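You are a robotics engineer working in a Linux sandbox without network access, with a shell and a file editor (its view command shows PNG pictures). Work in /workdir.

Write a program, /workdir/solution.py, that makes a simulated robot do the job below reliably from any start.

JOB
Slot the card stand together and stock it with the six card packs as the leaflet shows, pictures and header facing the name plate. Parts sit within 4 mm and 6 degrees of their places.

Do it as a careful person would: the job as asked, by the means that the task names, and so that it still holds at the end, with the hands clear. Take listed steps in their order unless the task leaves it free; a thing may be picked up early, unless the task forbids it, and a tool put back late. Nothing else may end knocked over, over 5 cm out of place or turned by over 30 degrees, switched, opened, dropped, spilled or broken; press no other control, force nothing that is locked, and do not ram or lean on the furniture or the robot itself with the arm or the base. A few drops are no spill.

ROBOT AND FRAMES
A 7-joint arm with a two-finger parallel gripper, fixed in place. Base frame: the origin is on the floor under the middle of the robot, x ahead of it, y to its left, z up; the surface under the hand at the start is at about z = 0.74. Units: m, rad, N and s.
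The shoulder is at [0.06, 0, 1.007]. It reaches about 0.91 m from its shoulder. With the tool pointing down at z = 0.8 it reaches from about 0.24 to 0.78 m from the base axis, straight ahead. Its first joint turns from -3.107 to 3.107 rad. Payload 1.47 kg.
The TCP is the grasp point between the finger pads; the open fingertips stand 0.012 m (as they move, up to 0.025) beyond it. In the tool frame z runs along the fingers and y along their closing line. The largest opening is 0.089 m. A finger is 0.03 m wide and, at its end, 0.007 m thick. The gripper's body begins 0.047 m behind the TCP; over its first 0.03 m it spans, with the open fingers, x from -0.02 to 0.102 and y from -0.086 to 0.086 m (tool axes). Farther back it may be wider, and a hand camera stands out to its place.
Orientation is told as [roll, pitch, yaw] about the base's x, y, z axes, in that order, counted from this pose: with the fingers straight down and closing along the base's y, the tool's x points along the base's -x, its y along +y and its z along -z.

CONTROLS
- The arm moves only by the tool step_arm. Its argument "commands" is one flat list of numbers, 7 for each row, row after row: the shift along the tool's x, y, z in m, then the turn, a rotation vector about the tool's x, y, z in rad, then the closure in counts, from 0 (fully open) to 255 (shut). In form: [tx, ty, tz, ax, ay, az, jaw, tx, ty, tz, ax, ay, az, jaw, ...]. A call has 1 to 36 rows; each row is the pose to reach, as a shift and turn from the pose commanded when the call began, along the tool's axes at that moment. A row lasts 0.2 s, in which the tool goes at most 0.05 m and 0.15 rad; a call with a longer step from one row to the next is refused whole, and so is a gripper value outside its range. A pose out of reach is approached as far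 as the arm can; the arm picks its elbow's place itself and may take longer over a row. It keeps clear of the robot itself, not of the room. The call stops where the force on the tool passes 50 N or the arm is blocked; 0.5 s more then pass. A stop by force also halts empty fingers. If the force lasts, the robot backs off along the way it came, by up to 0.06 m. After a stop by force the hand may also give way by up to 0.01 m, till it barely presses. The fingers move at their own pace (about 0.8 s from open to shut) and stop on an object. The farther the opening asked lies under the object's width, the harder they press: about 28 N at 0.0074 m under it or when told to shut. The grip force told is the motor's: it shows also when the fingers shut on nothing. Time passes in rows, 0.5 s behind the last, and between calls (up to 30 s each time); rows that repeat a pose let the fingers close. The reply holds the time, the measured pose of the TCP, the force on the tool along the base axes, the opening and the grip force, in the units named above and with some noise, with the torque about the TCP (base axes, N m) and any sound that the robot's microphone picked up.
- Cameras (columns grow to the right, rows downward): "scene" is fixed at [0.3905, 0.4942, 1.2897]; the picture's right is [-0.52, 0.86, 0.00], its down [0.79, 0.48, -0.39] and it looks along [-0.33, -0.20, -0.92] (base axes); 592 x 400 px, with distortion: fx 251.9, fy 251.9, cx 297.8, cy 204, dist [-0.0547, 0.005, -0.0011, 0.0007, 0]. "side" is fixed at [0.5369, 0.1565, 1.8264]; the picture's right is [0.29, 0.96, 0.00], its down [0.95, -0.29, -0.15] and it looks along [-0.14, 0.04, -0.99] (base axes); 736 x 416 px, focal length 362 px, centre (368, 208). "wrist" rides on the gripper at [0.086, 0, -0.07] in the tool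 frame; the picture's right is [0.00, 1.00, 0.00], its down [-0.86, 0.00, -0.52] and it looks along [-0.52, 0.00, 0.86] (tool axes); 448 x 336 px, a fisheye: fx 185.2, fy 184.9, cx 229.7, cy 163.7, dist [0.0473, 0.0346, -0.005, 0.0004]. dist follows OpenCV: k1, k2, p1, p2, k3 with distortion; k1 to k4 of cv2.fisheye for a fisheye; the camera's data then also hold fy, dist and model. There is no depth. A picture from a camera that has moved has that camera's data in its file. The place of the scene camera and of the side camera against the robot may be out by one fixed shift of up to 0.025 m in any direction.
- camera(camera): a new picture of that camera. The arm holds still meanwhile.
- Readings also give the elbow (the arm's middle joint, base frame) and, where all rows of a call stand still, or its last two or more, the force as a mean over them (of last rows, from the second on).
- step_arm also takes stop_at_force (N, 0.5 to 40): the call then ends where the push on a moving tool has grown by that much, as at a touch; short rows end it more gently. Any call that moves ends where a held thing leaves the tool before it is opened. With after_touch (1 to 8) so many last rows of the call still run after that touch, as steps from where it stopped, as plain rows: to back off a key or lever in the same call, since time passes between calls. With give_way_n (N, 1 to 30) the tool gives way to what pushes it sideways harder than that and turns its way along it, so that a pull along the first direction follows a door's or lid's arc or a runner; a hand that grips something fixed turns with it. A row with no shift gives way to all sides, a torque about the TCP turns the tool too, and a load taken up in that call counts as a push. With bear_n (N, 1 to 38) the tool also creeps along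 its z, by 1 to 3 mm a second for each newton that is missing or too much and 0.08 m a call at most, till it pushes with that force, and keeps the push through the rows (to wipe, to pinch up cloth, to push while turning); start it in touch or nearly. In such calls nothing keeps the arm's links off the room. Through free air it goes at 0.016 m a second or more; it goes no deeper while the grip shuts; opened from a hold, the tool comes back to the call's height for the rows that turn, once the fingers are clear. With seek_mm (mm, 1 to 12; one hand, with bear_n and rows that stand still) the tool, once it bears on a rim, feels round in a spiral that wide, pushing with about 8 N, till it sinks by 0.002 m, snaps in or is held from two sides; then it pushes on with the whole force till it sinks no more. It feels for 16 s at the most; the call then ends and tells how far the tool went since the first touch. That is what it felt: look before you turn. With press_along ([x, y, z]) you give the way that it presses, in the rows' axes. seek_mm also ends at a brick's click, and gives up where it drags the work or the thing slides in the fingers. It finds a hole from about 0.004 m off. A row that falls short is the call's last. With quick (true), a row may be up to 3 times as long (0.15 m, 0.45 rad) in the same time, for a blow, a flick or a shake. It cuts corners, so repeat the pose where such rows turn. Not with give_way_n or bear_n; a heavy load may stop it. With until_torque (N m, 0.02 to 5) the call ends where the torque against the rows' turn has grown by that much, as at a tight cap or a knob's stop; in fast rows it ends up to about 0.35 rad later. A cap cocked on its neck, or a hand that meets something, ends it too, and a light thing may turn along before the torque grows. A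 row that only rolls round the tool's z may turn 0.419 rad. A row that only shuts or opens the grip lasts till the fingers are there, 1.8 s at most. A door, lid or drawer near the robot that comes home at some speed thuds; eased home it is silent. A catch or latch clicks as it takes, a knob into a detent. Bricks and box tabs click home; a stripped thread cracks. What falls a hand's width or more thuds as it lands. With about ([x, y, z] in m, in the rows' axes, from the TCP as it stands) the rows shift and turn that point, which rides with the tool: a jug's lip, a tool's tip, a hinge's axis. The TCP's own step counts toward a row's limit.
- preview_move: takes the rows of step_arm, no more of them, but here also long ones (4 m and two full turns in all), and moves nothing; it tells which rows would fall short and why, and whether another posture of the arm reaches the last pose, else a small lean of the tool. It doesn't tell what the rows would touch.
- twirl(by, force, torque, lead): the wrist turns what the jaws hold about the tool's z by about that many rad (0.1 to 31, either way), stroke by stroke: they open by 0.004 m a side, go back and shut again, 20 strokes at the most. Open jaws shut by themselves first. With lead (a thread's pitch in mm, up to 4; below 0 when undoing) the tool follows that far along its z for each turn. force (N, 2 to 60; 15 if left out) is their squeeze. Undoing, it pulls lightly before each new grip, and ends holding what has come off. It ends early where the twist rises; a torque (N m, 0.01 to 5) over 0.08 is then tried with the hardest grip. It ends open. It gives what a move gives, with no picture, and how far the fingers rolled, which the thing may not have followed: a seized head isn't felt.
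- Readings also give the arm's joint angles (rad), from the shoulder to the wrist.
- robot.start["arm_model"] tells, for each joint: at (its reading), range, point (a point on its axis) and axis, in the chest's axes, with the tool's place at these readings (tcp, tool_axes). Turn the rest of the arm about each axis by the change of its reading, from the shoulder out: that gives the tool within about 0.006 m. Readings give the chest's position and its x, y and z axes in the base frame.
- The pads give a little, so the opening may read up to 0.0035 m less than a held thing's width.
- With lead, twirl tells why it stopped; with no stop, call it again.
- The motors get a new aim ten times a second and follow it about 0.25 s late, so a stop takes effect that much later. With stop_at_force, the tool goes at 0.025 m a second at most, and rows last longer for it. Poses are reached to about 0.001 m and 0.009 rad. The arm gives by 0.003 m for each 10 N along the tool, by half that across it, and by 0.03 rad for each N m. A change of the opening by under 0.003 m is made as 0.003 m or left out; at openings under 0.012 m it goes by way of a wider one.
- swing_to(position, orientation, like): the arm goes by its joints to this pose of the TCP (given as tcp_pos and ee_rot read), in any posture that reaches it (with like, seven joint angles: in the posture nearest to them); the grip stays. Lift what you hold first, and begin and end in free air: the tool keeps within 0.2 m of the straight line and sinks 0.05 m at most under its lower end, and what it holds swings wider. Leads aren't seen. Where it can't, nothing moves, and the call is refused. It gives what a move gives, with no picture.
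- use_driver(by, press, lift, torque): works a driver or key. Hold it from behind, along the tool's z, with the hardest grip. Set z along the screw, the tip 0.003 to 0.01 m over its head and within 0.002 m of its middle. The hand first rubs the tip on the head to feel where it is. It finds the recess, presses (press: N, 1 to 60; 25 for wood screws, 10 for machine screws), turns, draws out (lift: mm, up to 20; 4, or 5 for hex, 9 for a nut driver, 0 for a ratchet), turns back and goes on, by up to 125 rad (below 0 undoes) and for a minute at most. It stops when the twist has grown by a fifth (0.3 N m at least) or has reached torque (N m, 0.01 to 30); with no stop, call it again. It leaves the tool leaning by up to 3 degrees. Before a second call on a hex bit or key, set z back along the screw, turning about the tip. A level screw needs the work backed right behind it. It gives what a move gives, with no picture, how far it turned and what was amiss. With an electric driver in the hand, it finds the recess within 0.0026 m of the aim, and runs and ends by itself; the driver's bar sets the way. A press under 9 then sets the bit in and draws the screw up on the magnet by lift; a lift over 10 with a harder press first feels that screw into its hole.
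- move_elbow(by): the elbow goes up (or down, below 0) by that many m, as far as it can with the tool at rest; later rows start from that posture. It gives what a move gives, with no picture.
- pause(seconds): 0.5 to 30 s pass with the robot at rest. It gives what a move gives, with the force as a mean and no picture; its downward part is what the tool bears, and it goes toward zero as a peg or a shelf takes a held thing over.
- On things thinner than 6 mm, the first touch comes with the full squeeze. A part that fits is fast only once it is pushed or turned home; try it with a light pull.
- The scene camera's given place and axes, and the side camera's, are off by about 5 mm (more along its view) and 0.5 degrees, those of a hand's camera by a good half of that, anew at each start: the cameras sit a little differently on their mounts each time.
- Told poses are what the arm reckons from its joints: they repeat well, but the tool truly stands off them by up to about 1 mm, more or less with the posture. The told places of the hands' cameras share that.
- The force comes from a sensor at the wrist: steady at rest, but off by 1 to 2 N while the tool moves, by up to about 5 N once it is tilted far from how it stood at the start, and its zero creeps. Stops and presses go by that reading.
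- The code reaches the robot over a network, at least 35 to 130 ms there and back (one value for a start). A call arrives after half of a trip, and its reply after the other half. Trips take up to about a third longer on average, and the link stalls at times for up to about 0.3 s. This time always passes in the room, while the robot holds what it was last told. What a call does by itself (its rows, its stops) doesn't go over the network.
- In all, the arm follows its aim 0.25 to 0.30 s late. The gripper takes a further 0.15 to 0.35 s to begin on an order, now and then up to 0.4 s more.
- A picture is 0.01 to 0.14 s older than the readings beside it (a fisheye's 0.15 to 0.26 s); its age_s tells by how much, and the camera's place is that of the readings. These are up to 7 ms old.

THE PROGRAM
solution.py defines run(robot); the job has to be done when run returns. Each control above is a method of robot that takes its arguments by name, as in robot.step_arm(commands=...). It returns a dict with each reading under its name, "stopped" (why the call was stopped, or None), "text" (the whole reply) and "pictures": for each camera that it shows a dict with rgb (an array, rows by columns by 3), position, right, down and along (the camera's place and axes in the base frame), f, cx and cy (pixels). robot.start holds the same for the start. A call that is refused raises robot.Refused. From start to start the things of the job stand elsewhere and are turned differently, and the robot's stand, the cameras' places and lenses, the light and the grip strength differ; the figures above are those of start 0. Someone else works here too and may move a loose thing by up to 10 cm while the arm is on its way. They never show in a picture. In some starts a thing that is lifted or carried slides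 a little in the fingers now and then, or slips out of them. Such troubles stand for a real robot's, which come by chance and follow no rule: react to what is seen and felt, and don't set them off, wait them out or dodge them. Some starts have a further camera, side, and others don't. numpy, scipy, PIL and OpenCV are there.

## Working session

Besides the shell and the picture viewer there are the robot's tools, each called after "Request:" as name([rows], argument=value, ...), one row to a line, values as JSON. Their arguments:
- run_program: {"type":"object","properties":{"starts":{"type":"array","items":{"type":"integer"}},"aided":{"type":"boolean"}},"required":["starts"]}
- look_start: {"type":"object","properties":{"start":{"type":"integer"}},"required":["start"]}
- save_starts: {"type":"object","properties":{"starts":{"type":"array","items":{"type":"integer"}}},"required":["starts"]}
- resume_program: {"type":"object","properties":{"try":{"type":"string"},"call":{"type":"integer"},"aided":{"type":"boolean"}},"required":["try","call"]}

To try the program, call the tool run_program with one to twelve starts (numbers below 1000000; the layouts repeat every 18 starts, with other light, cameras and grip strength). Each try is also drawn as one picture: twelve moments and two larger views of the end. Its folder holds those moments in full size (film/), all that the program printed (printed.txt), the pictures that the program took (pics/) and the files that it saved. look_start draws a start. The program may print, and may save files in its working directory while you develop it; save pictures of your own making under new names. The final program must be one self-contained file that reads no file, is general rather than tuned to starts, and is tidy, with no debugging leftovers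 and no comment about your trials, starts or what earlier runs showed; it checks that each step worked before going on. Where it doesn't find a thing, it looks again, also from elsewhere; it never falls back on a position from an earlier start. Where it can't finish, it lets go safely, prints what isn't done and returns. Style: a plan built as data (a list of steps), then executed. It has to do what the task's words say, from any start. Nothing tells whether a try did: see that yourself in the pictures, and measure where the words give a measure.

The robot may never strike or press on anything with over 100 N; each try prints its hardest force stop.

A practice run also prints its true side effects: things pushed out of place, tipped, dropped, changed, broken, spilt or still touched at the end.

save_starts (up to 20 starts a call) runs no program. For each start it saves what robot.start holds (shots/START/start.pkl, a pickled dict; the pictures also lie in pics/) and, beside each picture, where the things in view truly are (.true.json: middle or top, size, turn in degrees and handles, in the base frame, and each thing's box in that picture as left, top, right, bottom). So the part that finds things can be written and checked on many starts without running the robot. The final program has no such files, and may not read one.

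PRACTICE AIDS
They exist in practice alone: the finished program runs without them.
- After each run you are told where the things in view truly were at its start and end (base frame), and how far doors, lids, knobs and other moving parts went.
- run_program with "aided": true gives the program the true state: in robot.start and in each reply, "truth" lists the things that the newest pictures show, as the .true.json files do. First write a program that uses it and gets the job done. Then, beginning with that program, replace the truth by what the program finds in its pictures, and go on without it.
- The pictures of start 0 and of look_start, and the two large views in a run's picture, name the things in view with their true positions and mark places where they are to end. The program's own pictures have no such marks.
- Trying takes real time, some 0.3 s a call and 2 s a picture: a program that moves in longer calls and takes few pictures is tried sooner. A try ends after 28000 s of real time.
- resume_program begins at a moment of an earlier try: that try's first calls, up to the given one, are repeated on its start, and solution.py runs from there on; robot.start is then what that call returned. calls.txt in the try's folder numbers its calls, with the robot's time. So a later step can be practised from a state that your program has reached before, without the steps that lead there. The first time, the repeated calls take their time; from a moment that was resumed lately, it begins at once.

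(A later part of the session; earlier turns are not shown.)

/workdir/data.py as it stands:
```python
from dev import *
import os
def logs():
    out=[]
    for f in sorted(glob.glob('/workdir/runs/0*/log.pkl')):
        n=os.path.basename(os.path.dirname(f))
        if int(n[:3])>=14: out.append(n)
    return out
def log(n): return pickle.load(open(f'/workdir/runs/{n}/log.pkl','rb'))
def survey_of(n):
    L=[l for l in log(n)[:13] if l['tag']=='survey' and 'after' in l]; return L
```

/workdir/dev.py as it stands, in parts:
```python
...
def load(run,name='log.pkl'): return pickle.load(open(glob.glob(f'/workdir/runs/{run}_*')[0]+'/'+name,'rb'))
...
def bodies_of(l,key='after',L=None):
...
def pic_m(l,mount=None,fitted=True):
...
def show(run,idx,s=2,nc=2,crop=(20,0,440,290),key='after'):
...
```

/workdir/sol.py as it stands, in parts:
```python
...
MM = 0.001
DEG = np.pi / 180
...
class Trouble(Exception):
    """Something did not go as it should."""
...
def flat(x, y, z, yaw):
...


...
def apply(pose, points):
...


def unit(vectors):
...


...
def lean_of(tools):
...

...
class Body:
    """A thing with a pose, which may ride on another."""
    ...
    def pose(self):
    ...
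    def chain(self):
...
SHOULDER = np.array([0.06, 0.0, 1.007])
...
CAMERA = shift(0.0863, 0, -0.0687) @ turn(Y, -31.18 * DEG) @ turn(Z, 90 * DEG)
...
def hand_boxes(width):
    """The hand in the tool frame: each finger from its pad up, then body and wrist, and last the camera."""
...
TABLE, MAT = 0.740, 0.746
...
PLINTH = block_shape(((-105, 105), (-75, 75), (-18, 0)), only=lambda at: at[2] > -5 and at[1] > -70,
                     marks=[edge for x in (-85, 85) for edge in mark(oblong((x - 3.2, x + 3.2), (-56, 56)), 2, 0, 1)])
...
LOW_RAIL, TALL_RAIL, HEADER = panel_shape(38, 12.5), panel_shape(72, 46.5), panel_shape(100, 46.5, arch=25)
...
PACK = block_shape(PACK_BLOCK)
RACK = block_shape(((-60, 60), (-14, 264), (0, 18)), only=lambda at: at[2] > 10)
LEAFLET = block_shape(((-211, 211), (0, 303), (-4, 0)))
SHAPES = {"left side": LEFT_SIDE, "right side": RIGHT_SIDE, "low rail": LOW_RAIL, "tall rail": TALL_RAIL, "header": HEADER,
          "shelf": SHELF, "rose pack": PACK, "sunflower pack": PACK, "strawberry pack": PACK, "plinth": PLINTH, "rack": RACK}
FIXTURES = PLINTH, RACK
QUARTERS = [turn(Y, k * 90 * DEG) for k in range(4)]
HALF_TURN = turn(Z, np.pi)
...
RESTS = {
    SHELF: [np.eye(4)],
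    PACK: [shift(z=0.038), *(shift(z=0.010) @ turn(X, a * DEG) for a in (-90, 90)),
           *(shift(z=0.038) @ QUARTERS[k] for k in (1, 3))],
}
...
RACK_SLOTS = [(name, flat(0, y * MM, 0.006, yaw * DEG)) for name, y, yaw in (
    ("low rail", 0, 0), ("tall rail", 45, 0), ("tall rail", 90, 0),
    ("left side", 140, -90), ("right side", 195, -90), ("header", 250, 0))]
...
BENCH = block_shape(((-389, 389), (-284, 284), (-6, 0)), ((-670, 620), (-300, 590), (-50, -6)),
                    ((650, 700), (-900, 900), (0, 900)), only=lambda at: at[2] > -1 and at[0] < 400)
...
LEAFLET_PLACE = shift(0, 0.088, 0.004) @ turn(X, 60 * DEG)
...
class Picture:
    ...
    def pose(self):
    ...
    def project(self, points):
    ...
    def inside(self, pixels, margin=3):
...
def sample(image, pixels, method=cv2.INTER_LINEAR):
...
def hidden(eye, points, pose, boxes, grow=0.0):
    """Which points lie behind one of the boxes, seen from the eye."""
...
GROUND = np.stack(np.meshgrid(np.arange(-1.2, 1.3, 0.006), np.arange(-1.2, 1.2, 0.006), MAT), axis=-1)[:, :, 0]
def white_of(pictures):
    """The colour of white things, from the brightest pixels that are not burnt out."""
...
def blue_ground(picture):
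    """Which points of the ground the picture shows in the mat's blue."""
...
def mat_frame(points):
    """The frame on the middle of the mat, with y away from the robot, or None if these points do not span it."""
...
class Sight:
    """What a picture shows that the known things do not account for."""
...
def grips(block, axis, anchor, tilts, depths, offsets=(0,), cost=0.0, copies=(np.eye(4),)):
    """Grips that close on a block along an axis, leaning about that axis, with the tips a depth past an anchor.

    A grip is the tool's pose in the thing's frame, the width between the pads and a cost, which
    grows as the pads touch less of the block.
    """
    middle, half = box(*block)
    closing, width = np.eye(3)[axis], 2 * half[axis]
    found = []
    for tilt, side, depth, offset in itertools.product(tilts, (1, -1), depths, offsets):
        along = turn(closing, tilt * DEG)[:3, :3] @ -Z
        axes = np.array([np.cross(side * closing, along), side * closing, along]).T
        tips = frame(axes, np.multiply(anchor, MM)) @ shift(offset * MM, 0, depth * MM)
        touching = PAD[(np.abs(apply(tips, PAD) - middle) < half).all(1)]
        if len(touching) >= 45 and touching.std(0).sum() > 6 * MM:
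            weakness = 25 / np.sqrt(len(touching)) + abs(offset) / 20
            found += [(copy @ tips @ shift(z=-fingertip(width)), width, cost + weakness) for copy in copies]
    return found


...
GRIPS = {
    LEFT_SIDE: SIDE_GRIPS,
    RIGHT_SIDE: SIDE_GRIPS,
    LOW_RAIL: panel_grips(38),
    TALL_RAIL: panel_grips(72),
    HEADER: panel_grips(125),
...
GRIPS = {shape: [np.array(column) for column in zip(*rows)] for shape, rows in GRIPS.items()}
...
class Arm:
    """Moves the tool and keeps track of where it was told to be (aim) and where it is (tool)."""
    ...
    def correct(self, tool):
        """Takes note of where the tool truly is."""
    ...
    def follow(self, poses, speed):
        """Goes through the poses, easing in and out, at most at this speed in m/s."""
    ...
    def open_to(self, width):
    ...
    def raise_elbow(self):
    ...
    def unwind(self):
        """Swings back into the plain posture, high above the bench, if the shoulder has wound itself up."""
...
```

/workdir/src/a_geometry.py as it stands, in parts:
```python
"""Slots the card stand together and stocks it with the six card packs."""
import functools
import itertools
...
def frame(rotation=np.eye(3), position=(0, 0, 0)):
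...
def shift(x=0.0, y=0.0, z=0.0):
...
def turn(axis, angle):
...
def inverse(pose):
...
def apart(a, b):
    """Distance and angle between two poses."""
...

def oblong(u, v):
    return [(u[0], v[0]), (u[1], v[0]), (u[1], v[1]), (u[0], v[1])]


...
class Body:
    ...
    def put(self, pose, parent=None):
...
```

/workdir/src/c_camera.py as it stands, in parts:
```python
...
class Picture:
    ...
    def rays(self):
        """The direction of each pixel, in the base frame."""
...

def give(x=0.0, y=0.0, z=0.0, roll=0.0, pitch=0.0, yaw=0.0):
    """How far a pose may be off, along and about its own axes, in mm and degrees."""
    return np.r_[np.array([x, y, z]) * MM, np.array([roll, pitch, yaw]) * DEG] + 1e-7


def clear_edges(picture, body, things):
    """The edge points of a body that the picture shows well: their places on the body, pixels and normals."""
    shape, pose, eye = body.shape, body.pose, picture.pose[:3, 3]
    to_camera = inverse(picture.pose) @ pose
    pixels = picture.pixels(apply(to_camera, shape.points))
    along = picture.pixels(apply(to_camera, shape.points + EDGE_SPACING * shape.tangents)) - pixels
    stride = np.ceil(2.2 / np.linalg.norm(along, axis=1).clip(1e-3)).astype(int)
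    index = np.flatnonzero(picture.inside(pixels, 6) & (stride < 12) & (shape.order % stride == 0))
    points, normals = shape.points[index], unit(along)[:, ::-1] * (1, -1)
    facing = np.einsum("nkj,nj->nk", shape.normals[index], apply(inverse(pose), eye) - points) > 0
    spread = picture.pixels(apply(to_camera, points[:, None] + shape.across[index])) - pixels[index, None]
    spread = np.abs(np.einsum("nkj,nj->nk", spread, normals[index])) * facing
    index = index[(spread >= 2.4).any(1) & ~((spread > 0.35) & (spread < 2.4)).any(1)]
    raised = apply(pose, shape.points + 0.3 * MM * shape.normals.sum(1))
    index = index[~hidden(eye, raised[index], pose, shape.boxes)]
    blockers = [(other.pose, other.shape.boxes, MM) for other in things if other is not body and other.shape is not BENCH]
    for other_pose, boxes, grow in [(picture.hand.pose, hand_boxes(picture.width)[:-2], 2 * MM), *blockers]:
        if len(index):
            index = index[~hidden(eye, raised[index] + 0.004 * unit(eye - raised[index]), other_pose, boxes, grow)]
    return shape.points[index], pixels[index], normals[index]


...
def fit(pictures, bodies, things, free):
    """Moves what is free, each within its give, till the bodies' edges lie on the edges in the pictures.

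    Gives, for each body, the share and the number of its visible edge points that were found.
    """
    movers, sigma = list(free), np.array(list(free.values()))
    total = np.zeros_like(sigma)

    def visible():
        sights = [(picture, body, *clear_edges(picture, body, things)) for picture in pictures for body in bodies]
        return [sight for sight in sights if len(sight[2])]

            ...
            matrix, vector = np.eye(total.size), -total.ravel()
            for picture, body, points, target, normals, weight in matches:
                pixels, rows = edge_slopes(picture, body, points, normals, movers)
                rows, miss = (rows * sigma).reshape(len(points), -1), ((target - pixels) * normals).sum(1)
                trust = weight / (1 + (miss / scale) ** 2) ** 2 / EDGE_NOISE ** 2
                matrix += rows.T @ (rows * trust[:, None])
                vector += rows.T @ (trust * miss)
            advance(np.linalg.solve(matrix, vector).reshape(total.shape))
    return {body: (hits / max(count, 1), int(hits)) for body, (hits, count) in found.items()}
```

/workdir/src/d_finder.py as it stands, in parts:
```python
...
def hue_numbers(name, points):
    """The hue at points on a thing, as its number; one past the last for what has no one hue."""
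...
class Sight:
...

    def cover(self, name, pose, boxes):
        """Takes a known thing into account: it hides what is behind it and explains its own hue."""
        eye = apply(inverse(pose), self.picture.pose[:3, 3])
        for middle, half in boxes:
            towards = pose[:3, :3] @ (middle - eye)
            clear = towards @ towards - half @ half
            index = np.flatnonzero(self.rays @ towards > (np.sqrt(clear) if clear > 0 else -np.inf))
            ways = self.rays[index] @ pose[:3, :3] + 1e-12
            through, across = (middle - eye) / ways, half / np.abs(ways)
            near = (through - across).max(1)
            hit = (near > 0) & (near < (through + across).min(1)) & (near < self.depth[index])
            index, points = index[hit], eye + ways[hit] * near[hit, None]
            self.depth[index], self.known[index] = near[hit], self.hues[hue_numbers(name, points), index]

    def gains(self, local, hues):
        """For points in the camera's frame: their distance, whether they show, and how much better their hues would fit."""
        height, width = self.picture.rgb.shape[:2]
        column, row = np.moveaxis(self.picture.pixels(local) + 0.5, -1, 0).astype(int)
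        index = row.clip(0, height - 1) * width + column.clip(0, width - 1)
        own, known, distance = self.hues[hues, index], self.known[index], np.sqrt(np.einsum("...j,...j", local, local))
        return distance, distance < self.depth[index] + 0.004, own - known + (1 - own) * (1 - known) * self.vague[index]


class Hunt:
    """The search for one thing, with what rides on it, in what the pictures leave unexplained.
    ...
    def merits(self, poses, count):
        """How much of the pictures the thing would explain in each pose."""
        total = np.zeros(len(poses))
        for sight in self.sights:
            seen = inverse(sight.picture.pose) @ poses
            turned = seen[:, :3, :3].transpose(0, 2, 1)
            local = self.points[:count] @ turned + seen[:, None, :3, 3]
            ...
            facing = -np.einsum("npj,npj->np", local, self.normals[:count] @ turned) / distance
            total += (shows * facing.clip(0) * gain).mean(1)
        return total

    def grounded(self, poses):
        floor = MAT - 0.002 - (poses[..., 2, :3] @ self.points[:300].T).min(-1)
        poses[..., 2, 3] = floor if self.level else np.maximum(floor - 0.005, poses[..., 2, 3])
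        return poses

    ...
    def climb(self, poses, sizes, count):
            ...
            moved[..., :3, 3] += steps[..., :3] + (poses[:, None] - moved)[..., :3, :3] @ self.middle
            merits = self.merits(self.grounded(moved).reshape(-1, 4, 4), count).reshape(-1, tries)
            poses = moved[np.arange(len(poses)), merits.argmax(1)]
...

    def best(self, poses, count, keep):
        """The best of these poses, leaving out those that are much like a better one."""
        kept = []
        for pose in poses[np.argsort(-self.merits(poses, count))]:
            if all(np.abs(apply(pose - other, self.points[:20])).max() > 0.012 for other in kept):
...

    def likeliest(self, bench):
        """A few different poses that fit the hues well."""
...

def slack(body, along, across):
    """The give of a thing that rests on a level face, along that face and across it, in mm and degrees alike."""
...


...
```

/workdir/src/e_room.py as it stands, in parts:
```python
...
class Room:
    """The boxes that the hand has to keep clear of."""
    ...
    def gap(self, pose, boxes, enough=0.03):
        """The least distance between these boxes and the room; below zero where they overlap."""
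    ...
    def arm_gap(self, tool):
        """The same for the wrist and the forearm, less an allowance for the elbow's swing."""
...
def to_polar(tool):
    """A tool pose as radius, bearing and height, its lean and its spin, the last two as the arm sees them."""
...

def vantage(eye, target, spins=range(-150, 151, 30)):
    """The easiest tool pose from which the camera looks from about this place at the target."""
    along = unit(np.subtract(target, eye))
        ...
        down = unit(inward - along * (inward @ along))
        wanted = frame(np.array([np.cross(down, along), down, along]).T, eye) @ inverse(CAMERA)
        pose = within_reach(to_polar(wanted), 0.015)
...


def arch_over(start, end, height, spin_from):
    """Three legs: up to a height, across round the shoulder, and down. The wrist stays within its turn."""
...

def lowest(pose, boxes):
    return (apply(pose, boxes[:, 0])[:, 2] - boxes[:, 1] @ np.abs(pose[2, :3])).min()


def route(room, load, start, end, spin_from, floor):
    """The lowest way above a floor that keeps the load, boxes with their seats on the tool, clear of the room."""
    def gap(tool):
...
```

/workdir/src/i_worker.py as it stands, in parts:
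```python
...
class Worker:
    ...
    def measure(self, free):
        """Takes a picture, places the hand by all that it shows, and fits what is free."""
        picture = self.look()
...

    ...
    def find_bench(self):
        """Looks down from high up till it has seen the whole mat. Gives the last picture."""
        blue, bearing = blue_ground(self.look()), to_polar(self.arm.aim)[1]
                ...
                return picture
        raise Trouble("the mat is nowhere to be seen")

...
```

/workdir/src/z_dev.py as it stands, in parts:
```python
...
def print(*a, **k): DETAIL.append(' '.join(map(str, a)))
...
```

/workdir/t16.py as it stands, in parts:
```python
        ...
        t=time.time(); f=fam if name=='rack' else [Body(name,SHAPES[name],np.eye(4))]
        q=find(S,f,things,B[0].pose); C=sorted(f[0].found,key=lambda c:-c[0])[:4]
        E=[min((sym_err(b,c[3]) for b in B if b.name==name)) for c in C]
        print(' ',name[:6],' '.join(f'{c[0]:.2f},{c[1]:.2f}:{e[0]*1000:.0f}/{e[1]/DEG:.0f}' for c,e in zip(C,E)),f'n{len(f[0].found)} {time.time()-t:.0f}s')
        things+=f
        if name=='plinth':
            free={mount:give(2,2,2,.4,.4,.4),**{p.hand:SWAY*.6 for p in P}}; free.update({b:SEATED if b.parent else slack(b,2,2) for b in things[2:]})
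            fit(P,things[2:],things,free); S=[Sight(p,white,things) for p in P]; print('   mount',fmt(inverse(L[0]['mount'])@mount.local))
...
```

View /workdir/v/s.png

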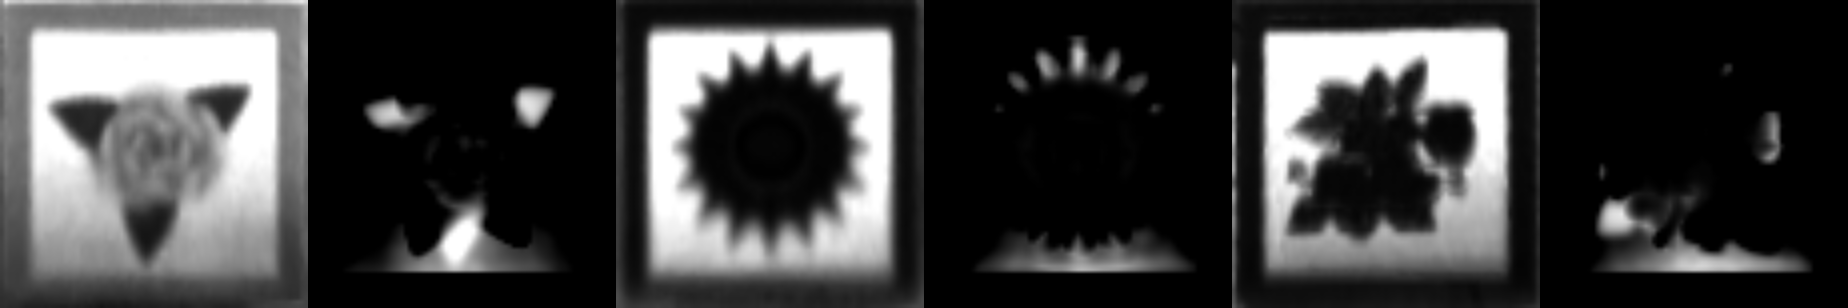

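```bash
cd /workdir && cat > t18.py <<'E'
from data import *
A=np.arange(36)*10*DEG
RAD=(15,19,23,27.5)
def ring(r): return np.c_[r*np.sin(A),np.full(36,-10.2),r*np.cos(A)]*MM
Q=np.array([ring(r) for r in RAD]); Q[-1]/=np.maximum(np.abs(np.sin(A)),np.abs(np.cos(A)))[:,None]**np.array([1,0,1]); Q[-1,:,::2]*=26.5/27.5
D=[]
for n in logs():
    L=log(n); white=white_of([pic_m(l) for l in survey_of(n)])
    for l in L:
        if 'after' not in l: continue
        p=pic_m(l); B=bodies_of(l); eye=p.pose[:3,3]
        for k,b in enumerate(B):
            if b.shape is not PACK or (l['tag']!='survey' and k!=l['index']): continue
            if n.endswith(('t16','t8','t10','t2')) and ('straw' in b.name or ('rose' in b.name and n.endswith('16'))): continue
            for f,flip in enumerate((np.eye(4),HALF_TURN)):
                T=b.pose@flip; W=apply(T,Q.reshape(-1,3)); px=p.project(W); face=unit(T[:3,3]-eye)@T[:3,1]
                if face<.25: continue
                ok=p.inside(px)&~hidden(eye,W,p.hand.pose,hand_boxes(p.width)[:-2],.002)
                for o in B:
                    if o is not b: ok&=~hidden(eye,W,o.pose,o.shape.boxes,.002)
                if ok.mean()>.2: D.append(dict(n=n,tag=l['tag'],name=b.name,f=f,face=face,d=np.linalg.norm(T[:3,3]-eye),ok=ok.reshape(4,36),c=sample(p.rgb,px[None])[0].reshape(4,36,3)/white))
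pickle.dump(D,open('/tmp/D.pkl','wb'))
for name in ('rose pack','sunflower pack','strawberry pack'):
    v=[d for d in D if d['name']==name and d['f']==0 and d['tag'] in('pick','held') and d['ok'].mean()>.9]
    m=np.median([d['c'].min(-1)[:3]/cv2.dilate(np.tile(d['c'].min(-1)[3],3)[None],np.ones((1,5)))[0,36:72] for d in v],0)
    print(name,len(v))
    for r in m: print('   ',''.join(str(int(np.clip(1-x,0,.99)*10)) for x in r))
    for f in (0,1):
        w=[np.median((d['c'].min(-1)/d['c'].max(-1))[3][d['ok'][3]]) for d in D if d['name']==name and d['f']==f and d['ok'][3].sum()>8]
        print('   whiteness',f,len(w),np.percentile(w,(0,5,50,95,100)))
E
python3 t18.py
```

```text
rose pack 23
    433455454454530058875311335688887444
    110288871111100005884000010068882000
    000038810000000000760000110008820000
   whiteness 0 83 [0.613 0.69  0.894 0.965 0.978]
   whiteness 1 38 [0.366 0.387 0.432 0.466 0.477]
sunflower pack 24
    999999999999999999999999999999999999
    999999999888696774847759688999999999
    929282633415142030503124151433527182
   whiteness 0 88 [0.415 0.517 0.844 0.961 0.972]
   whiteness 1 35 [0.01  0.021 0.045 0.067 0.111]
strawberry pack 6
    899549999984689998789999999458999999
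    359303999956600864028899983059899619
    008000332101110000002239837027043010
   whiteness 0 19 [0.757 0.769 0.839 0.966 0.976]
   whiteness 1 36 [0.051 0.059 0.087 0.112 0.117]/workdir/t18.py:29: RuntimeWarning: invalid value encountered in divide
  w=[np.median((d['c'].min(-1)/d['c'].max(-1))[3][d['ok'][3]]) for d in D if d['name']==name and d['f']==f and d['ok'][3].sum()>8]
```

```bash
cd /workdir && cat > t19.py <<'E'
from dev import *
D=pickle.load(open('/tmp/D.pkl','rb'))
T={'rose pack':("444444444444430058875311335688887444","000288870000000005884000000068882000","000038810000000000760000000008820000"),
'sunflower pack':("9"*36,"98"*18,"71"*18),
'strawberry pack':("899549999984689998789999999458999999","359303999956600864028899983059899619","008000332101110000002239837027043010")}
for name,t in T.items():
    t=np.array([[int(c) for c in r] for r in t])/10; R={}
    for d in D:
        if d['name']!=name or d['f']: continue
        m=d['c'].min(-1); w=cv2.dilate(np.tile(m[3]*d['ok'][3],3)[None],np.ones((1,5)))[0,36:72]; ok=d['ok'][:3]&(w>0)
        if ok.sum()<40: continue
        ink=(1-m[:3]/(w+1e-6)).clip(0,1)
        cen=lambda a:np.where(ok,a-(a*ok).sum(1,keepdims=True)/(ok.sum(1,keepdims=True)+1e-6),0).ravel()
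        c=[unit(cen(ink))@unit(cen(np.roll(t,9*k,1))) for k in range(4)]
        res=d['d']/d['face']; key='near' if res<.33 else 'mid' if res<.6 else 'far'
        R.setdefault(key,[]).append((c[0],c[0]-max(c[1],c[3],-1 if 'sun' in name else c[2]),ok.sum()))
    for k,v in R.items(): v=np.array(v); print(name,k,len(v),np.percentile(v[:,0],(0,10,50)),np.percentile(v[:,1],(0,10,50)),np.percentile(v[:,2],(0,50)))
E
python3 t19.py
```

```text
rose pack far 34 [0.718 0.824 0.898] [0.558 0.85  0.932] [ 54. 108.]
rose pack mid 20 [0.688 0.772 0.907] [0.77  0.839 1.003] [ 71.  106.5]
rose pack near 29 [0.819 0.905 0.956] [0.917 0.975 1.058] [ 71. 108.]
sunflower pack far 29 [-0.025 -0.008  0.041] [-0.049 -0.016  0.083] [ 52. 108.]
sunflower pack mid 22 [0.149 0.176 0.289] [0.298 0.353 0.578] [43.  93.5]
sunflower pack near 30 [0.12  0.209 0.257] [0.239 0.419 0.513] [ 68. 108.]
strawberry pack mid 4 [0.828 0.829 0.843] [0.776 0.789 0.832] [75.  92.5]
strawberry pack near 8 [0.66  0.818 0.889] [0.548 0.705 0.833] [ 75. 108.]
strawberry pack far 7 [0.58  0.624 0.741] [0.618 0.638 0.769] [ 77. 108.]
```

```bash
cd /workdir && python3 - <<'E'
s=open('/workdir/src/d_finder.py').read()
a=s.index("def slack(")
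s=s[:a]+'''def leeway(body, along, across):
    """The give of a thing, in mm and degrees alike: as it slides on a level face, and as it lifts or tips."""
    up = np.abs(body.pose[2, :3])
    across *= body.shape not in FIXTURES
    return give(*(along + (across - along) * up), *(across + (along - across) * up))


def settled(body):
    """The pose of a thing made to rest flat on the table, the mat or the plinth, or None if it does not."""
    pose = body.pose
    down = np.abs(pose[2, :3]).argmax()
    axis = np.cross(pose[:3, down] * np.sign(pose[2, down]), Z)
    pose = frame(turn(axis, 1)[:3, :3] @ pose[:3, :3], pose[:3, 3])
    drop = min((level - lowest(pose, body.shape.boxes) for level in (TABLE, MAT, MAT + 0.018)), key=abs)
    return shift(z=drop) @ pose if np.linalg.norm(axis) < 2 * DEG and abs(drop) < 2.5 * MM else None


def find(sights, family, things, hints=()):
    """Looks for a thing in the pictures, first where hinted, and puts it where it fits best. Tells whether it fits well."""
    body, pictures, trials = family[0], [sight.picture for sight in sights], []
    judge, fresh = Hunt(sights, family, True), [copy.copy(sight) for sight in sights]

    def weigh(pose, tipping):
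        body.put(pose)
        for size in (4, 1.5):
            found = fit(pictures, family, things + family, {body: leeway(body, size, tipping * size)})
        hits, count = np.sum(list(found.values()), axis=0)
        share, (merit, most) = hits / (count + 8), judge.merits(body.pose[None], 1500)[:, 0]
        trials.append((merit * share ** 4, share * (merit > 0.1 * most), len(trials), body.pose))

    for pose in hints:
        weigh(pose, 0.5)
    for level in (True, True) if body.shape in FIXTURES else (True, False) * 3:
        if trials and max(trials)[1] > 0.8:
            break
        poses = Hunt(fresh, family, level).likeliest(things[0].pose)
        for pose in poses:
            weigh(pose, 0.7 if level else 1)
        for sight in fresh if not level else ():
            sight.overlook(poses[0], body.shape.boxes)
    poses = np.array([max(trials)[3] @ flip for flip in (np.eye(4), HALF_TURN)])
    body.put(poses[judge.merits(poses, 5000)[0].argmax() if body.shape in (PLINTH, PACK, HEADER) else 0])
    body.found = trials
    return max(trials)[1] > 0.66


# For each kind of pack: how pale its colour is at the most, and the ink of its picture, in tenths,
# every ten degrees clockwise from the top on circles of 19 and 23 mm.
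PRINTS = {
    "rose pack": (0.55, "000288870000000005884000000068882000", "000038810000000000760000000008820000"),
    "sunflower pack": (0.27, "98" * 18, "71" * 18),
    "strawberry pack": (0.3, "359303999956600864028899983059899619", "008000332101110000002239837027043010"),
}
CLOCK = np.array([(np.sin(a), 0, np.cos(a)) for a in np.arange(36) * 10 * DEG])
PRINT_RINGS = np.vstack([19 * CLOCK, 23 * CLOCK, 26.5 * CLOCK / np.abs(CLOCK).max(1, keepdims=True)]) * MM - 0.0102 * Y


def true_turn(pictures, white, body, things):
    """The turn that brings a pack's pose in line with its printed front, or None if the pictures ask for none."""
    palest, *rings = PRINTS[body.name]
    inks, scores = np.array([list(map(int, ring)) for ring in rings]), np.zeros((2, 4))
    for picture, (side, flip) in itertools.product(pictures, enumerate((np.eye(4), HALF_TURN))):
        pose, eye = body.pose @ flip, picture.pose[:3, 3]
        points, sight = apply(pose, PRINT_RINGS), pose[:3, 3] - eye
        pixels, facing = picture.project(points), unit(sight) @ pose[:3, 1]
        shows = (picture.inside(pixels) & in_view(picture, points, [b for b in things if b is not body])).reshape(3, 36)
        if facing < 0.25 or shows[2].sum() < 8:
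            continue
        colours = sample(picture.rgb, pixels.reshape(3, 36, 2)) / white + 1e-4
        light, weight = colours.min(-1), min(1, 0.3 * facing / np.linalg.norm(sight))
        front = np.median((light / colours.max(-1))[2, shows[2]]) > palest
        scores[side] += weight if front else -weight
        paper = np.max([np.roll(light[2] * shows[2], k) for k in range(-2, 3)], axis=0)
        clear = shows[:2] & (paper > 0)
        if front and clear.sum(1).min() >= 12:
            def pattern(ink):
                return unit(np.concatenate([row[ok] - row[ok].mean() for row, ok in zip(ink, clear)]))
            seen = pattern(-np.minimum(light[:2] / (paper + 1e-6), 1))
            scores[side] += [weight * seen @ pattern(np.roll(inks, 9 * k, axis=1)) for k in range(4)]
    scores[:, 0] += 0.15
    side, quarter = np.unravel_index(scores.argmax(), scores.shape)
    return (np.eye(4), HALF_TURN)[side] @ QUARTERS[quarter] if side or quarter else None
'''
s=s.replace('''        """How much of the pictures the thing would explain in each pose."""
        total = np.zeros(len(poses))''','''        """How much of the pictures the thing would explain in each pose, and the most that it could."""
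        total = np.zeros((2, len(poses)))''')
s=s.replace('''            total += (shows * facing.clip(0) * gain).mean(1)
''','''            weight = shows * facing.clip(0)
            total += (weight * gain).mean(1), weight.mean(1)
''')
s=s.replace("floor = MAT - 0.002 - (poses","floor = MAT - (poses").replace("np.maximum(floor - 0.005,","np.maximum(floor - 0.007,")
s=s.replace("4, 4), count).reshape(-1, tries)","4, 4), count)[0].reshape(-1, tries)").replace("np.argsort(-self.merits(poses, count))","np.argsort(-self.merits(poses, count)[0])")
a=s.index("    def cover(self"); b=s.index("    def gains(")
s=s[:a]+'''    def hits(self, pose, boxes):
        """For each box, the pixels in which it would show, how far off it is there, and its points that they show."""
        eye = apply(inverse(pose), self.picture.pose[:3, 3])
        for middle, half in boxes:
            towards = pose[:3, :3] @ (middle - eye)
            clear = towards @ towards - half @ half
            index = np.flatnonzero(self.rays @ towards > (np.sqrt(clear) if clear > 0 else -np.inf))
            ways = self.rays[index] @ pose[:3, :3] + 1e-12
            through, across = (middle - eye) / ways, half / np.abs(ways)
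            near = (through - across).max(1)
            hit = (near > 0) & (near < (through + across).min(1)) & (near < self.depth[index])
            yield index[hit], near[hit], eye + ways[hit] * near[hit, None]

    def cover(self, name, pose, boxes):
        """Takes a known thing into account: it hides what is behind it and explains its own hue."""
        for index, distances, points in self.hits(pose, boxes):
            self.depth[index], self.known[index] = distances, self.hues[hue_numbers(name, points), index]

    def overlook(self, pose, boxes):
        """Takes what shows at a false lead as explained."""
        self.known = self.known.copy()
        for index, _, _ in self.hits(pose, boxes + (0 * Z, np.full(3, 0.008))):
            self.known[index] = 1

'''+s[b:]
open('/workdir/src/d_finder.py','w').write(s)

s=open('/workdir/src/c_camera.py').read()
old=s[s.index("    blockers = [(other.pose"):s.index("    return shape.points[index], pixels[index]")]
s=s.replace(old,'''    index = index[in_view(picture, raised[index], [other for other in things if other is not body])]
''')
s=s.replace('''def give(''','''def in_view(picture, points, things):
    """Which points neither the hand nor one of these things hides."""
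    eye, shows = picture.pose[:3, 3], np.ones(len(points), bool)
    points = points + 0.004 * unit(eye - points)
    blockers = [(body.pose, body.shape.boxes, MM) for body in things if body.shape is not BENCH]
    for pose, boxes, grow in [(picture.hand.pose, hand_boxes(picture.width)[:-2], 2 * MM), *blockers]:
        if shows.any():
            shows[shows] = ~hidden(eye, points[shows], pose, boxes, grow)
    return shows


def give(''')
s=s.replace("Gives, for each body, the share and the number of its visible edge points that were found.","Gives, for each body, how many of its edge points were found and how many should show.")
s=s.replace("    return {body: (hits / max(count, 1), int(hits)) for body, (hits, count) in found.items()}","    return found")
open('/workdir/src/c_camera.py','w').write(s)
s=open('/workdir/src/a_geometry.py').read()
s=s.replace("import functools","import copy\nimport functools")
s=s.replace('''def oblong(''','''def lowest(pose, boxes):
    return (apply(pose, boxes[:, 0])[:, 2] - boxes[:, 1] @ np.abs(pose[2, :3])).min()


def oblong(''')
open('/workdir/src/a_geometry.py','w').write(s)
s=open('/workdir/src/e_room.py').read()
s=s.replace('''def lowest(pose, boxes):
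    return (apply(pose, boxes[:, 0])[:, 2] - boxes[:, 1] @ np.abs(pose[2, :3])).min()


''','')
open('/workdir/src/e_room.py','w').write(s)
E
python3 - <<'E'
s=open('/workdir/t16.py').read()
s=s.replace("q=find(S,f,things,B[0].pose); C=sorted(f[0].found,key=lambda c:-c[0])[:4]","q=find(S,f,things); C=sorted(f[0].found,key=lambda c:-c[0])[:3]; b=f[0]; st=settled(b)\n        if st is not None: b.put(st)\n        tt=true_turn(P,white,b,things) if b.shape is PACK else None\n        if tt is not None: b.put(b.pose@tt)\n        e=min(((apart(o.pose,b.pose) for o in B if o.name==name)))")
s=s.replace("f'n{len(f[0].found)} {time.time()-t:.0f}s')","f'n{len(f[0].found)} {time.time()-t:.0f}s',q,st is not None,f'{e[0]*1000:.1f}/{e[1]/DEG:.0f}')").replace("slack(b,2,2)","leeway(b,2,0)")
open('/workdir/t16.py','w').write(s)
E
python3 t16.py 017_start10 017_start16 > /tmp/a.txt & python3 t16.py 015_start2 015_start8 > /tmp/b.txt; wait; cat /tmp/a.txt /tmp/b.txt
```

```text
017_start10
  rack 0.14,0.71:4/0 0.14,0.71:4/0 0.05,0.62:230/104 n10 10s True True 3.7/0
  plinth 0.39,0.76:2/0 0.39,0.76:2/0 0.29,0.72:2/180 n4 3s True True 1.6/0
   mount [ 0.33  0.04 -0.04  0.01 -0.04 -0.14]
  sunflo 0.29,0.90:0/0 0.29,0.90:0/0 0.28,0.90:0/0 n5 2s True True 0.4/90
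  strawb 0.30,0.86:3/13 0.29,0.86:3/13 0.29,0.86:3/13 n5 2s True False 3.4/97
  rose p 0.60,0.96:0/1 0.58,0.96:0/1 0.57,0.95:1/1 n5 2s True True 0.3/0
  sunflo 0.29,0.92:1/1 0.28,0.92:1/1 0.27,0.92:1/1 n5 2s True True 0.5/90
  strawb 0.26,0.86:0/1 0.26,0.87:0/1 0.25,0.86:0/1 n5 2s True True 0.2/1
  rose p 0.48,0.93:0/0 0.48,0.94:0/0 0.46,0.93:0/0 n5 2s True True 0.3/0
  shelf 0.80,0.93:2/0 0.78,0.93:1/0 0.77,0.93:2/0 n5 2s True True 1.1/180
  shelf 0.78,0.94:1/0 0.77,0.93:1/0 0.68,0.95:2/0 n5 2s True True 1.0/180
  shelf 0.68,0.95:2/0 0.68,0.95:2/0 0.02,0.56:51/179 n4 2s True True 0.9/180
017_start16
  rack 0.10,0.65:4/0 0.10,0.65:4/0 0.03,0.50:256/180 n6 7s False True 4.2/0
  plinth 0.29,0.66:7/180 0.29,0.66:7/180 0.22,0.61:6/0 n4 3s True True 6.8/0
   mount [ 0.23 -0.53 -0.71  0.1  -0.03  0.28]
  sunflo 0.28,0.91:1/1 0.26,0.91:1/0 0.26,0.90:1/1 n5 2s True True 0.4/180
  strawb 0.73,0.95:1/180 0.72,0.94:1/180 0.72,0.94:1/180 n5 2s True True 0.8/180
  rose p 0.38,0.90:2/2 0.36,0.89:2/2 0.36,0.89:2/2 n15 5s True True 0.8/0
  sunflo 0.19,0.93:1/1 0.18,0.92:1/1 0.18,0.92:1/1 n5 1s True True 0.8/90
  strawb 0.28,0.93:1/1 0.27,0.93:1/1 0.27,0.92:1/1 n5 1s True True 0.9/1
  rose p 0.19,0.91:1/0 0.19,0.91:1/0 0.19,0.90:1/0 n15 4s True True 0.7/180
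  shelf 0.99,0.95:2/0 0.98,0.94:2/0 0.89,0.92:2/0 n5 1s True True 0.8/180
  shelf 0.93,0.95:3/0 0.92,0.95:3/0 0.89,0.92:2/0 n5 1s True True 1.8/180
  shelf 0.91,0.92:2/0 0.88,0.92:2/0 0.01,0.43:50/179 n5 1s True True 0.8/180
015_start2
  rack 0.08,0.59:2/0 0.08,0.59:2/0 0.04,0.54:254/179 n4 5s False True 2.1/0
  plinth 0.09,0.51:8/180 0.09,0.51:8/180 0.09,0.50:3/0 n4 2s False True 7.5/0
   mount [ 0.27 -0.28  0.1  -0.02 -0.02 -0.02]
  sunflo 0.53,0.95:0/0 0.52,0.95:0/0 0.52,0.95:0/0 n5 2s True True 0.3/180
  strawb 0.50,0.92:0/0 0.50,0.92:0/0 0.50,0.92:0/0 n5 2s True True 0.2/0
  rose p 0.47,0.96:0/0 0.47,0.96:0/0 0.47,0.96:0/0 n5 2s True True 0.4/90
  sunflo 0.25,0.94:1/180 0.24,0.94:1/180 0.23,0.94:1/180 n5 2s True True 0.3/0
  strawb 0.40,0.95:1/1 0.40,0.95:1/1 0.39,0.95:1/1 n5 2s True True 0.8/0
  rose p 0.45,0.96:1/0 0.44,0.96:1/0 0.43,0.96:1/0 n5 2s True True 0.5/0
  shelf 1.17,0.96:1/0 1.14,0.96:1/0 0.87,0.95:1/0 n5 2s True True 0.4/180
  shelf 0.87,0.95:1/0 0.86,0.94:1/0 0.01,0.00:50/179 n5 2s True True 0.4/180
  shelf 0.70,0.97:1/0 0.69,0.97:1/0 0.02,0.00:51/179 n5 2s True True 0.2/0
015_start8
  rack 0.15,0.72:1/0 0.15,0.72:1/0 0.08,0.68:252/180 n4 5s True True 1.0/0
  plinth 0.28,0.77:2/180 0.28,0.77:2/180 0.23,0.72:1/0 n4 2s True True 1.8/0
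   mount [ 0.31 -0.54 -0.08 -0.07 -0.04 -0.1 ]
  sunflo 0.33,0.95:1/0 0.33,0.94:1/0 0.23,0.87:1/0 n5 1s True True 0.5/0
  strawb 0.81,0.93:2/175 0.81,0.93:2/175 0.80,0.93:2/175 n5 2s True False 2.4/176
  rose p 0.41,0.96:1/0 0.41,0.95:1/0 0.41,0.96:1/0 n5 2s True True 0.3/0
  sunflo 0.24,0.87:1/0 0.23,0.86:1/0 0.22,0.86:1/0 n5 2s True True 0.5/180
  strawb 0.60,0.93:1/0 0.59,0.93:1/0 0.58,0.92:1/0 n5 2s True True 0.7/90
  rose p 0.38,0.95:1/0 0.37,0.95:1/0 0.37,0.94:1/0 n5 2s True True 0.5/0
  shelf 1.02,0.94:1/1 1.02,0.94:1/1 0.92,0.95:1/1 n5 2s True True 0.8/180
  shelf 0.92,0.95:1/1 0.92,0.95:1/1 0.69,0.96:1/1 n5 2s True True 1.0/180
  shelf 0.69,0.96:1/1 0.69,0.96:1/1 0.05,0.67:47/178 n4 2s True True 0.5/180
```

```bash
cd /workdir && cat > t20.py <<'E'
from data import *
R={}
for n in ['017_start1','017_start14','017_start0','014_start11','015_start8']:
    for i,l in enumerate(log(n)):
        if 'after' not in l or l['tag']=='hover': continue
        p=pic_m(l); B=bodies_of(l); F=fit([p],B[2:],B,{})
        for b,s in zip(B[2:],l['after'][2:]):
            h,c=F[b]
            if c>=12: R.setdefault((b.name.split()[-1],'held' if s['held'] else 'placed' if s['placed'] else 'loose'),[]).append((h/c,c,(h+4)/(c+4)))
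for k,v in sorted(R.items()):
    v=np.array(v); big=v[v[:,1]>=30]; print(k,len(v),np.percentile(v[:,0],(0,1,5,50)),'n>=30',len(big),np.percentile(big[:,0],(0,1,5,50)) if len(big) else '')
E
python3 t20.py
```

```text
('header', 'held') 5 [0.933 0.935 0.942 0.981] n>=30 5 [0.933 0.935 0.942 0.981]
('header', 'loose') 108 [0.722 0.826 0.885 0.97 ] n>=30 94 [0.722 0.817 0.883 0.965]
('header', 'placed') 43 [0.    0.097 0.354 0.879] n>=30 31 [0.405 0.409 0.425 0.865]
('pack', 'held') 21 [0.679 0.7   0.784 0.95 ] n>=30 21 [0.679 0.7   0.784 0.95 ]
('pack', 'loose') 559 [0.391 0.589 0.813 0.986] n>=30 474 [0.571 0.642 0.822 0.984]
('pack', 'placed') 41 [0.696 0.702 0.729 0.957] n>=30 33 [0.696 0.701 0.722 0.957]
('plinth', 'loose') 173 [0.363 0.391 0.48  0.98 ] n>=30 122 [0.363 0.378 0.472 0.979]
('rack', 'loose') 166 [0.25  0.691 0.896 0.988] n>=30 142 [0.767 0.855 0.933 0.989]
('rail', 'held') 15 [0.858 0.862 0.874 0.949] n>=30 15 [0.858 0.862 0.874 0.949]
('rail', 'loose') 231 [0.361 0.553 0.788 0.956] n>=30 194 [0.361 0.635 0.789 0.954]
('rail', 'placed') 208 [0.22  0.365 0.592 0.933] n>=30 164 [0.22  0.415 0.613 0.946]
('shelf', 'held') 16 [0.826 0.836 0.876 0.989] n>=30 16 [0.826 0.836 0.876 0.989]
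('shelf', 'loose') 241 [0.725 0.784 0.88  0.978] n>=30 186 [0.725 0.764 0.893 0.977]
('shelf', 'placed') 74 [0.4   0.409 0.442 0.848] n>=30 32 [0.511 0.531 0.589 0.885]
('side', 'held') 10 [0.917 0.918 0.922 0.95 ] n>=30 10 [0.917 0.918 0.922 0.95 ]
('side', 'loose') 96 [0.7   0.726 0.821 0.938] n>=30 83 [0.742 0.794 0.828 0.947]
('side', 'placed') 161 [0.2   0.326 0.6   0.878] n>=30 122 [0.359 0.518 0.638 0.873]
```

```bash
cd /workdir && cp src/i_worker.py /tmp/i_worker_old.py && cat > src/h_plan.py <<'E'


# ---------------------------------------------------------------- the plan

# place: in mm from the middle of the plinth's top, with the name plate towards -y.
# aim: how far from that place to steer. way: where the part pauses on its way down, from the aim.
Step = namedtuple("Step", "action part place aim way reversible", defaults=("", None, (0, 0, 0), (), False))
TIERS = (("rose", 35, 74), ("sunflower", 0, 40), ("strawberry", -35, 6))
FITTINGS = [
    Step("fit", "left side", (-85, 0, -11), way=((0, 0, 22),)),
    Step("fit", "right side", (85, 0, -11), way=((0, 0, 22),)),
    Step("fit", "low rail", (0, -52.5, 2.7), way=((0, 0, 39),), reversible=True),
    Step("fit", "tall rail", (0, -17.5, 2.7), way=((0, 0, 73),), reversible=True),
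    Step("fit", "tall rail", (0, 17.5, 36.7), way=((0, 0, 73),), reversible=True),
    Step("fit", "header", (0, 52.5, 70.7), way=((0, 0, 73),)),
    *(Step("fit", "shelf", (0, y, z), (0, 0.8, 0), ((0, -5, 70), (0, -5, 44), (0, 0, 42)), True) for _, y, z in TIERS),
    *(Step("fit", f"{kind} pack", (42 * side, y, z + 42), (1.5 * side, 0, 3.5), ((0, 0, 62),))
      for kind, y, z in TIERS for side in (-1, 1)),
]
PLAN = [Step("survey"), Step("gather"), *FITTINGS, Step("inspect")]
E
cat > src/i_eyes.py <<'E'


# ---------------------------------------------------------------- keeping track of the bench

SWAY = give(1.2, 1.2, 0.8, 0.1, 0.1, 0.1)
MOUNTING = give(2, 2, 2, 0.4, 0.4, 0.4)
SEATED = give(0.7, 0.7, 0.4, 0.7, 0.7, 0.5)
STANDING = give(0.4, 0.4, 0, 0, 0, 0.2)

# Where the camera goes to survey the bench, and what it looks at, in the bench's frame.
VIEWS = (((0.15, -0.22, 0.36), (0.17, -0.18)), ((0.38, -0.25, 0.34), (0.33, -0.15)), ((0.43, -0.02, 0.34), (0.33, -0.07)),
         ((0.15, 0.04, 0.34), (0.22, -0.03)), ((-0.12, 0.0, 0.36), (-0.12, -0.06)), ((-0.31, -0.19, 0.36), (-0.24, -0.14)))


def looseness(body):
    """How far a thing at rest may be from where it is thought to be."""
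    return SEATED if body.parent else leeway(body, 1.5, 1.5 if settled(body) is None else 0.3)


class Watcher:
    """Moves the hand and its camera about, and keeps a picture of the bench in mind."""

    def __init__(self, robot):
        self.arm = Arm(robot)
        self.mount = Body("camera", None, CAMERA)
        self.things, self.missing, self.placed = [], [], {}
        self.bench = self.rack = self.plinth = self.white = self.held = None

    def room(self, *without):
        return Room([body for body in self.things if body not in without])

    def loose(self):
        return [body for body in self.things if body.shape in GRIPS and body.parent is None]

    def go(self, pose, speed=0.14, floor=MAT + 0.085):
        arm = self.arm
        load = [(np.eye(4), hand_boxes(round(arm.width, 3)))]
        arm.correct(arm.told)
        if self.held:
            load.append((self.held.local, self.held.shape.boxes))
        else:
            arm.unwind()
        up, across, down = route(self.room(self.held), load, arm.aim, pose, arm.spin, floor)
        if lean_of(pose) > 30 * DEG and down:
            arm.follow([arm.aim, *up, *across], speed)
            arm.raise_elbow()
            up = across = []
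        arm.follow([*up, *across, *down, pose], speed)
        arm.raise_elbow()

    def look(self):
        picture = self.arm.look(self.mount)
        if self.held:
            self.held.parent = picture.hand
        return picture

    def measure(self, free):
        """Takes a picture, places the hand by all that it shows, and fits what is free."""
        picture = self.look()
        found = fit([picture], self.things[2:], self.things, {picture.hand: SWAY, **free})
        self.arm.correct(picture.hand.pose)
        return picture, found

    def views(self, poses):
        """Pictures from those of these poses that the hand can get to."""
        pictures = []
        for pose in poses:
            if min(self.room().gap(pose, hand_boxes(0.004)), self.room().arm_gap(pose)) > 0.027:
                self.go(pose, floor=MAT + 0.17)
                pictures.append(self.look())
        return pictures

    def circle(self, target, spins=(-100, 0, 100), height=0.27):
        """Pictures of a place from several sides."""
        bearing = np.arctan2(target[1], target[0] - SHOULDER[0])
        eyes = {spin: target + height * Z + 0.11 * turn(Z, bearing + spin * DEG)[:3, 0] for spin in spins}
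        return self.views(vantage(eyes[spin], target, (spin,)) for spin in sorted(spins, reverse=bool(self.arm.spin > 0)))

    def tour(self, spins=range(-150, 151, 30)):
        bench = self.bench.pose
        return self.views(vantage(apply(bench, eye), apply(bench, (*target, 0)), spins) for eye, target in VIEWS)

    def find_bench(self):
        """Looks down from high up till it has seen the whole mat. Gives the last picture."""
        blue, bearing = blue_ground(self.look()), to_polar(self.arm.aim)[1]
        for swing in (0, 0, 25, -25, 60, -60, 100, -100):
            if blue.sum() > 300:
                bearing = np.arctan2(*(GROUND[blue].mean(0) - SHOULDER)[1::-1])
            eye = apply(flat(SHOULDER[0], 0, 1.2, np.clip(bearing + swing * DEG, -2.6, 2.6)), 0.44 * X)
            pose = vantage(eye, eye - Z, (0,), 0)
            self.arm.follow(sum(arch_over(self.arm.aim, pose, 1.09, self.arm.spin), []), 0.16)
            picture = self.look()
            blue |= blue_ground(picture)
            pose = mat_frame(GROUND[blue]) if blue.sum() > 2000 else None
            if pose is not None:
                self.bench = Body("bench", BENCH, pose)
                self.things = [self.bench, Body("leaflet", LEAFLET, pose @ LEAFLET_PLACE)]
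                return picture
        raise Trouble("the mat is nowhere to be seen")

    def adjust(self, pictures, **options):
        """Fits all things, and the hand in each picture, to these pictures."""
        free = {self.mount: MOUNTING} if options.get("mount") else {}
        free.update({picture.hand: 0.6 * SWAY for picture in pictures})
        free.update({body: looseness(body) for body in self.things[2:]})
        return fit(pictures, self.things[2:], self.things, free)

    def lose(self, body):
        """Notes that a thing, with what rides on it, is not where it was."""
        self.missing.append([body] + [other for other in self.things if body in other.chain()[1:]])
        self.things = [other for other in self.things if other not in self.missing[-1]]

    def hints(self, body):
        """Where a lost thing is likely to be: where it was, and the slots and places that take it."""
        poses = [body.pose] if body.pose[2, 3] else []
        if body.shape in GRIPS and body.shape not in RESTS:
            poses += [self.rack.pose @ slot for name, slot in RACK_SLOTS if name == body.name]
            poses += [self.place(step) for step in FITTINGS if step.part == body.name]
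        return poses

    def place(self, step):
        return self.plinth.pose @ shift(*np.multiply(step.place, MM))

    def in_place(self, step, body, distance, angle):
        middle = shift(*body.shape.boxes[:, 0].mean(0))
        flips = (np.eye(4), HALF_TURN)[:1 + step.reversible]
        return any(np.less(apart(self.place(step) @ flip @ middle, body.pose @ middle), (distance, angle)).all() for flip in flips)

    def read(self, pictures, body):
        """Sets a pack's pose right by its print. Tells whether it had been wrong."""
        change = true_turn(pictures, self.white, body, self.things) if body.shape is PACK else None
        if change is not None:
            body.local = body.local @ change
        return change is not None

    def locate(self, pictures):
        """Searches these pictures for what is missing, for as long as that finds more."""
        found = []
        while self.missing:
            sights, count = [Sight(picture, self.white, self.things) for picture in pictures], len(found)
            for family in list(self.missing):
                body, before = family[0], family[0].pose
                if find(sights, family, self.things, self.hints(body)):
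                    self.missing.remove(family)
                    self.things += family
                    found.append((body, before))
                    for sight, member in itertools.product(sights, family):
                        sight.cover(member.name, member.pose, member.shape.boxes)
                else:
                    body.put(before)
            if len(found) == count:
                break
        for body, before in found:
            pose = settled(body)
            body.put(body.pose if pose is None else pose)
            if body.shape is PACK:
                body.put(max((body.pose @ quarter for quarter in QUARTERS), key=lambda pose: pose[:3, 2] @ before[:3, 2]))
                self.read(pictures, body)

    def search(self, pictures):
        """Locates what is missing, and looks from other places while something is not found."""
        self.locate(pictures)
        for spins in ((-30, 0, 30), (-120, 120)):
            if self.missing:
                pictures = pictures + self.tour(spins)
                self.locate(pictures)
        return pictures

    def survey(self):
        self.arm.open_to(0.004)
        pictures = [self.find_bench(), *self.tour()]
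        self.white = white_of(pictures)
        fit(pictures, self.things, self.things,
            {self.bench: give(6, 6, 0, 0, 0, 1), self.things[1]: give(6, 6, 1, 1, 0, 1), self.mount: MOUNTING})
        self.rack, self.plinth = Body("rack", RACK, np.eye(4)), Body("plinth", PLINTH, np.eye(4))
        self.missing = [[self.rack, *(Body(name, SHAPES[name], slot, self.rack) for name, slot in RACK_SLOTS)], [self.plinth]]
        pictures = self.search(pictures)
        if self.missing:
            raise Trouble(f"the {self.missing[0][0].name} is nowhere to be seen")
        pictures += self.circle(self.plinth.pose[:3, 3])
        self.adjust(pictures, mount=True)
        self.missing = [[Body(step.part, SHAPES[step.part], np.eye(4))] for step in FITTINGS[::-1] if SHAPES[step.part] in RESTS]
        self.adjust(self.search(pictures), mount=True)

    def take_stock(self, target):
        """Looks round a place, finds again what has moved, and notes which parts are still in the stand."""
        self.arm.open_to(0.004)
        pictures = self.circle(target)
        for body, (hits, count) in self.adjust(pictures).items():
            if body in self.things and hits + 8 < count * (0.65 if body in self.loose() else 0.45):
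                self.lose(body)
        self.adjust(self.search(pictures))
        for step, body in list(self.placed.items()):
            if body in self.things and self.in_place(step, body, 0.008, 10 * DEG):
                body.put(body.pose, self.plinth)
            else:
                body.put(self.placed.pop(step).pose)
        return pictures
E
python3 - <<'E'
s=open('/workdir/src/e_room.py').read()
s=s.replace('''def vantage(eye, target, spins=range(-150, 151, 30)):
    """The easiest tool pose from which the camera looks from about this place at the target."""''','''def vantage(eye, target, spins, squint=17 * DEG):
    """The easiest tool pose from which the camera looks from about this place at the target, past the fingers."""''')
s=s.replace("along]).T, eye) @ inverse(CAMERA)","along]).T, eye) @ turn(X, -squint) @ inverse(CAMERA)")
open('/workdir/src/e_room.py','w').write(s)
E
mv src/i_worker.py src/j_worker.py; python3 - <<'E'
import sys; sys.path.insert(0,'/workdir')
import os; os.rename('/workdir/src/j_worker.py','/tmp/j.py')
from dev import *
T=vantage(np.array([.5,0,1.1]),np.array([.5,0,.75]),(0,)); print(lean_of(T)/DEG, lean_of(vantage(np.array([.5,0,1.1]),np.array([.5,0,.75]),(0,),0))/DEG)
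E
```

```text
14.179999999967366 31.179999999986908
```

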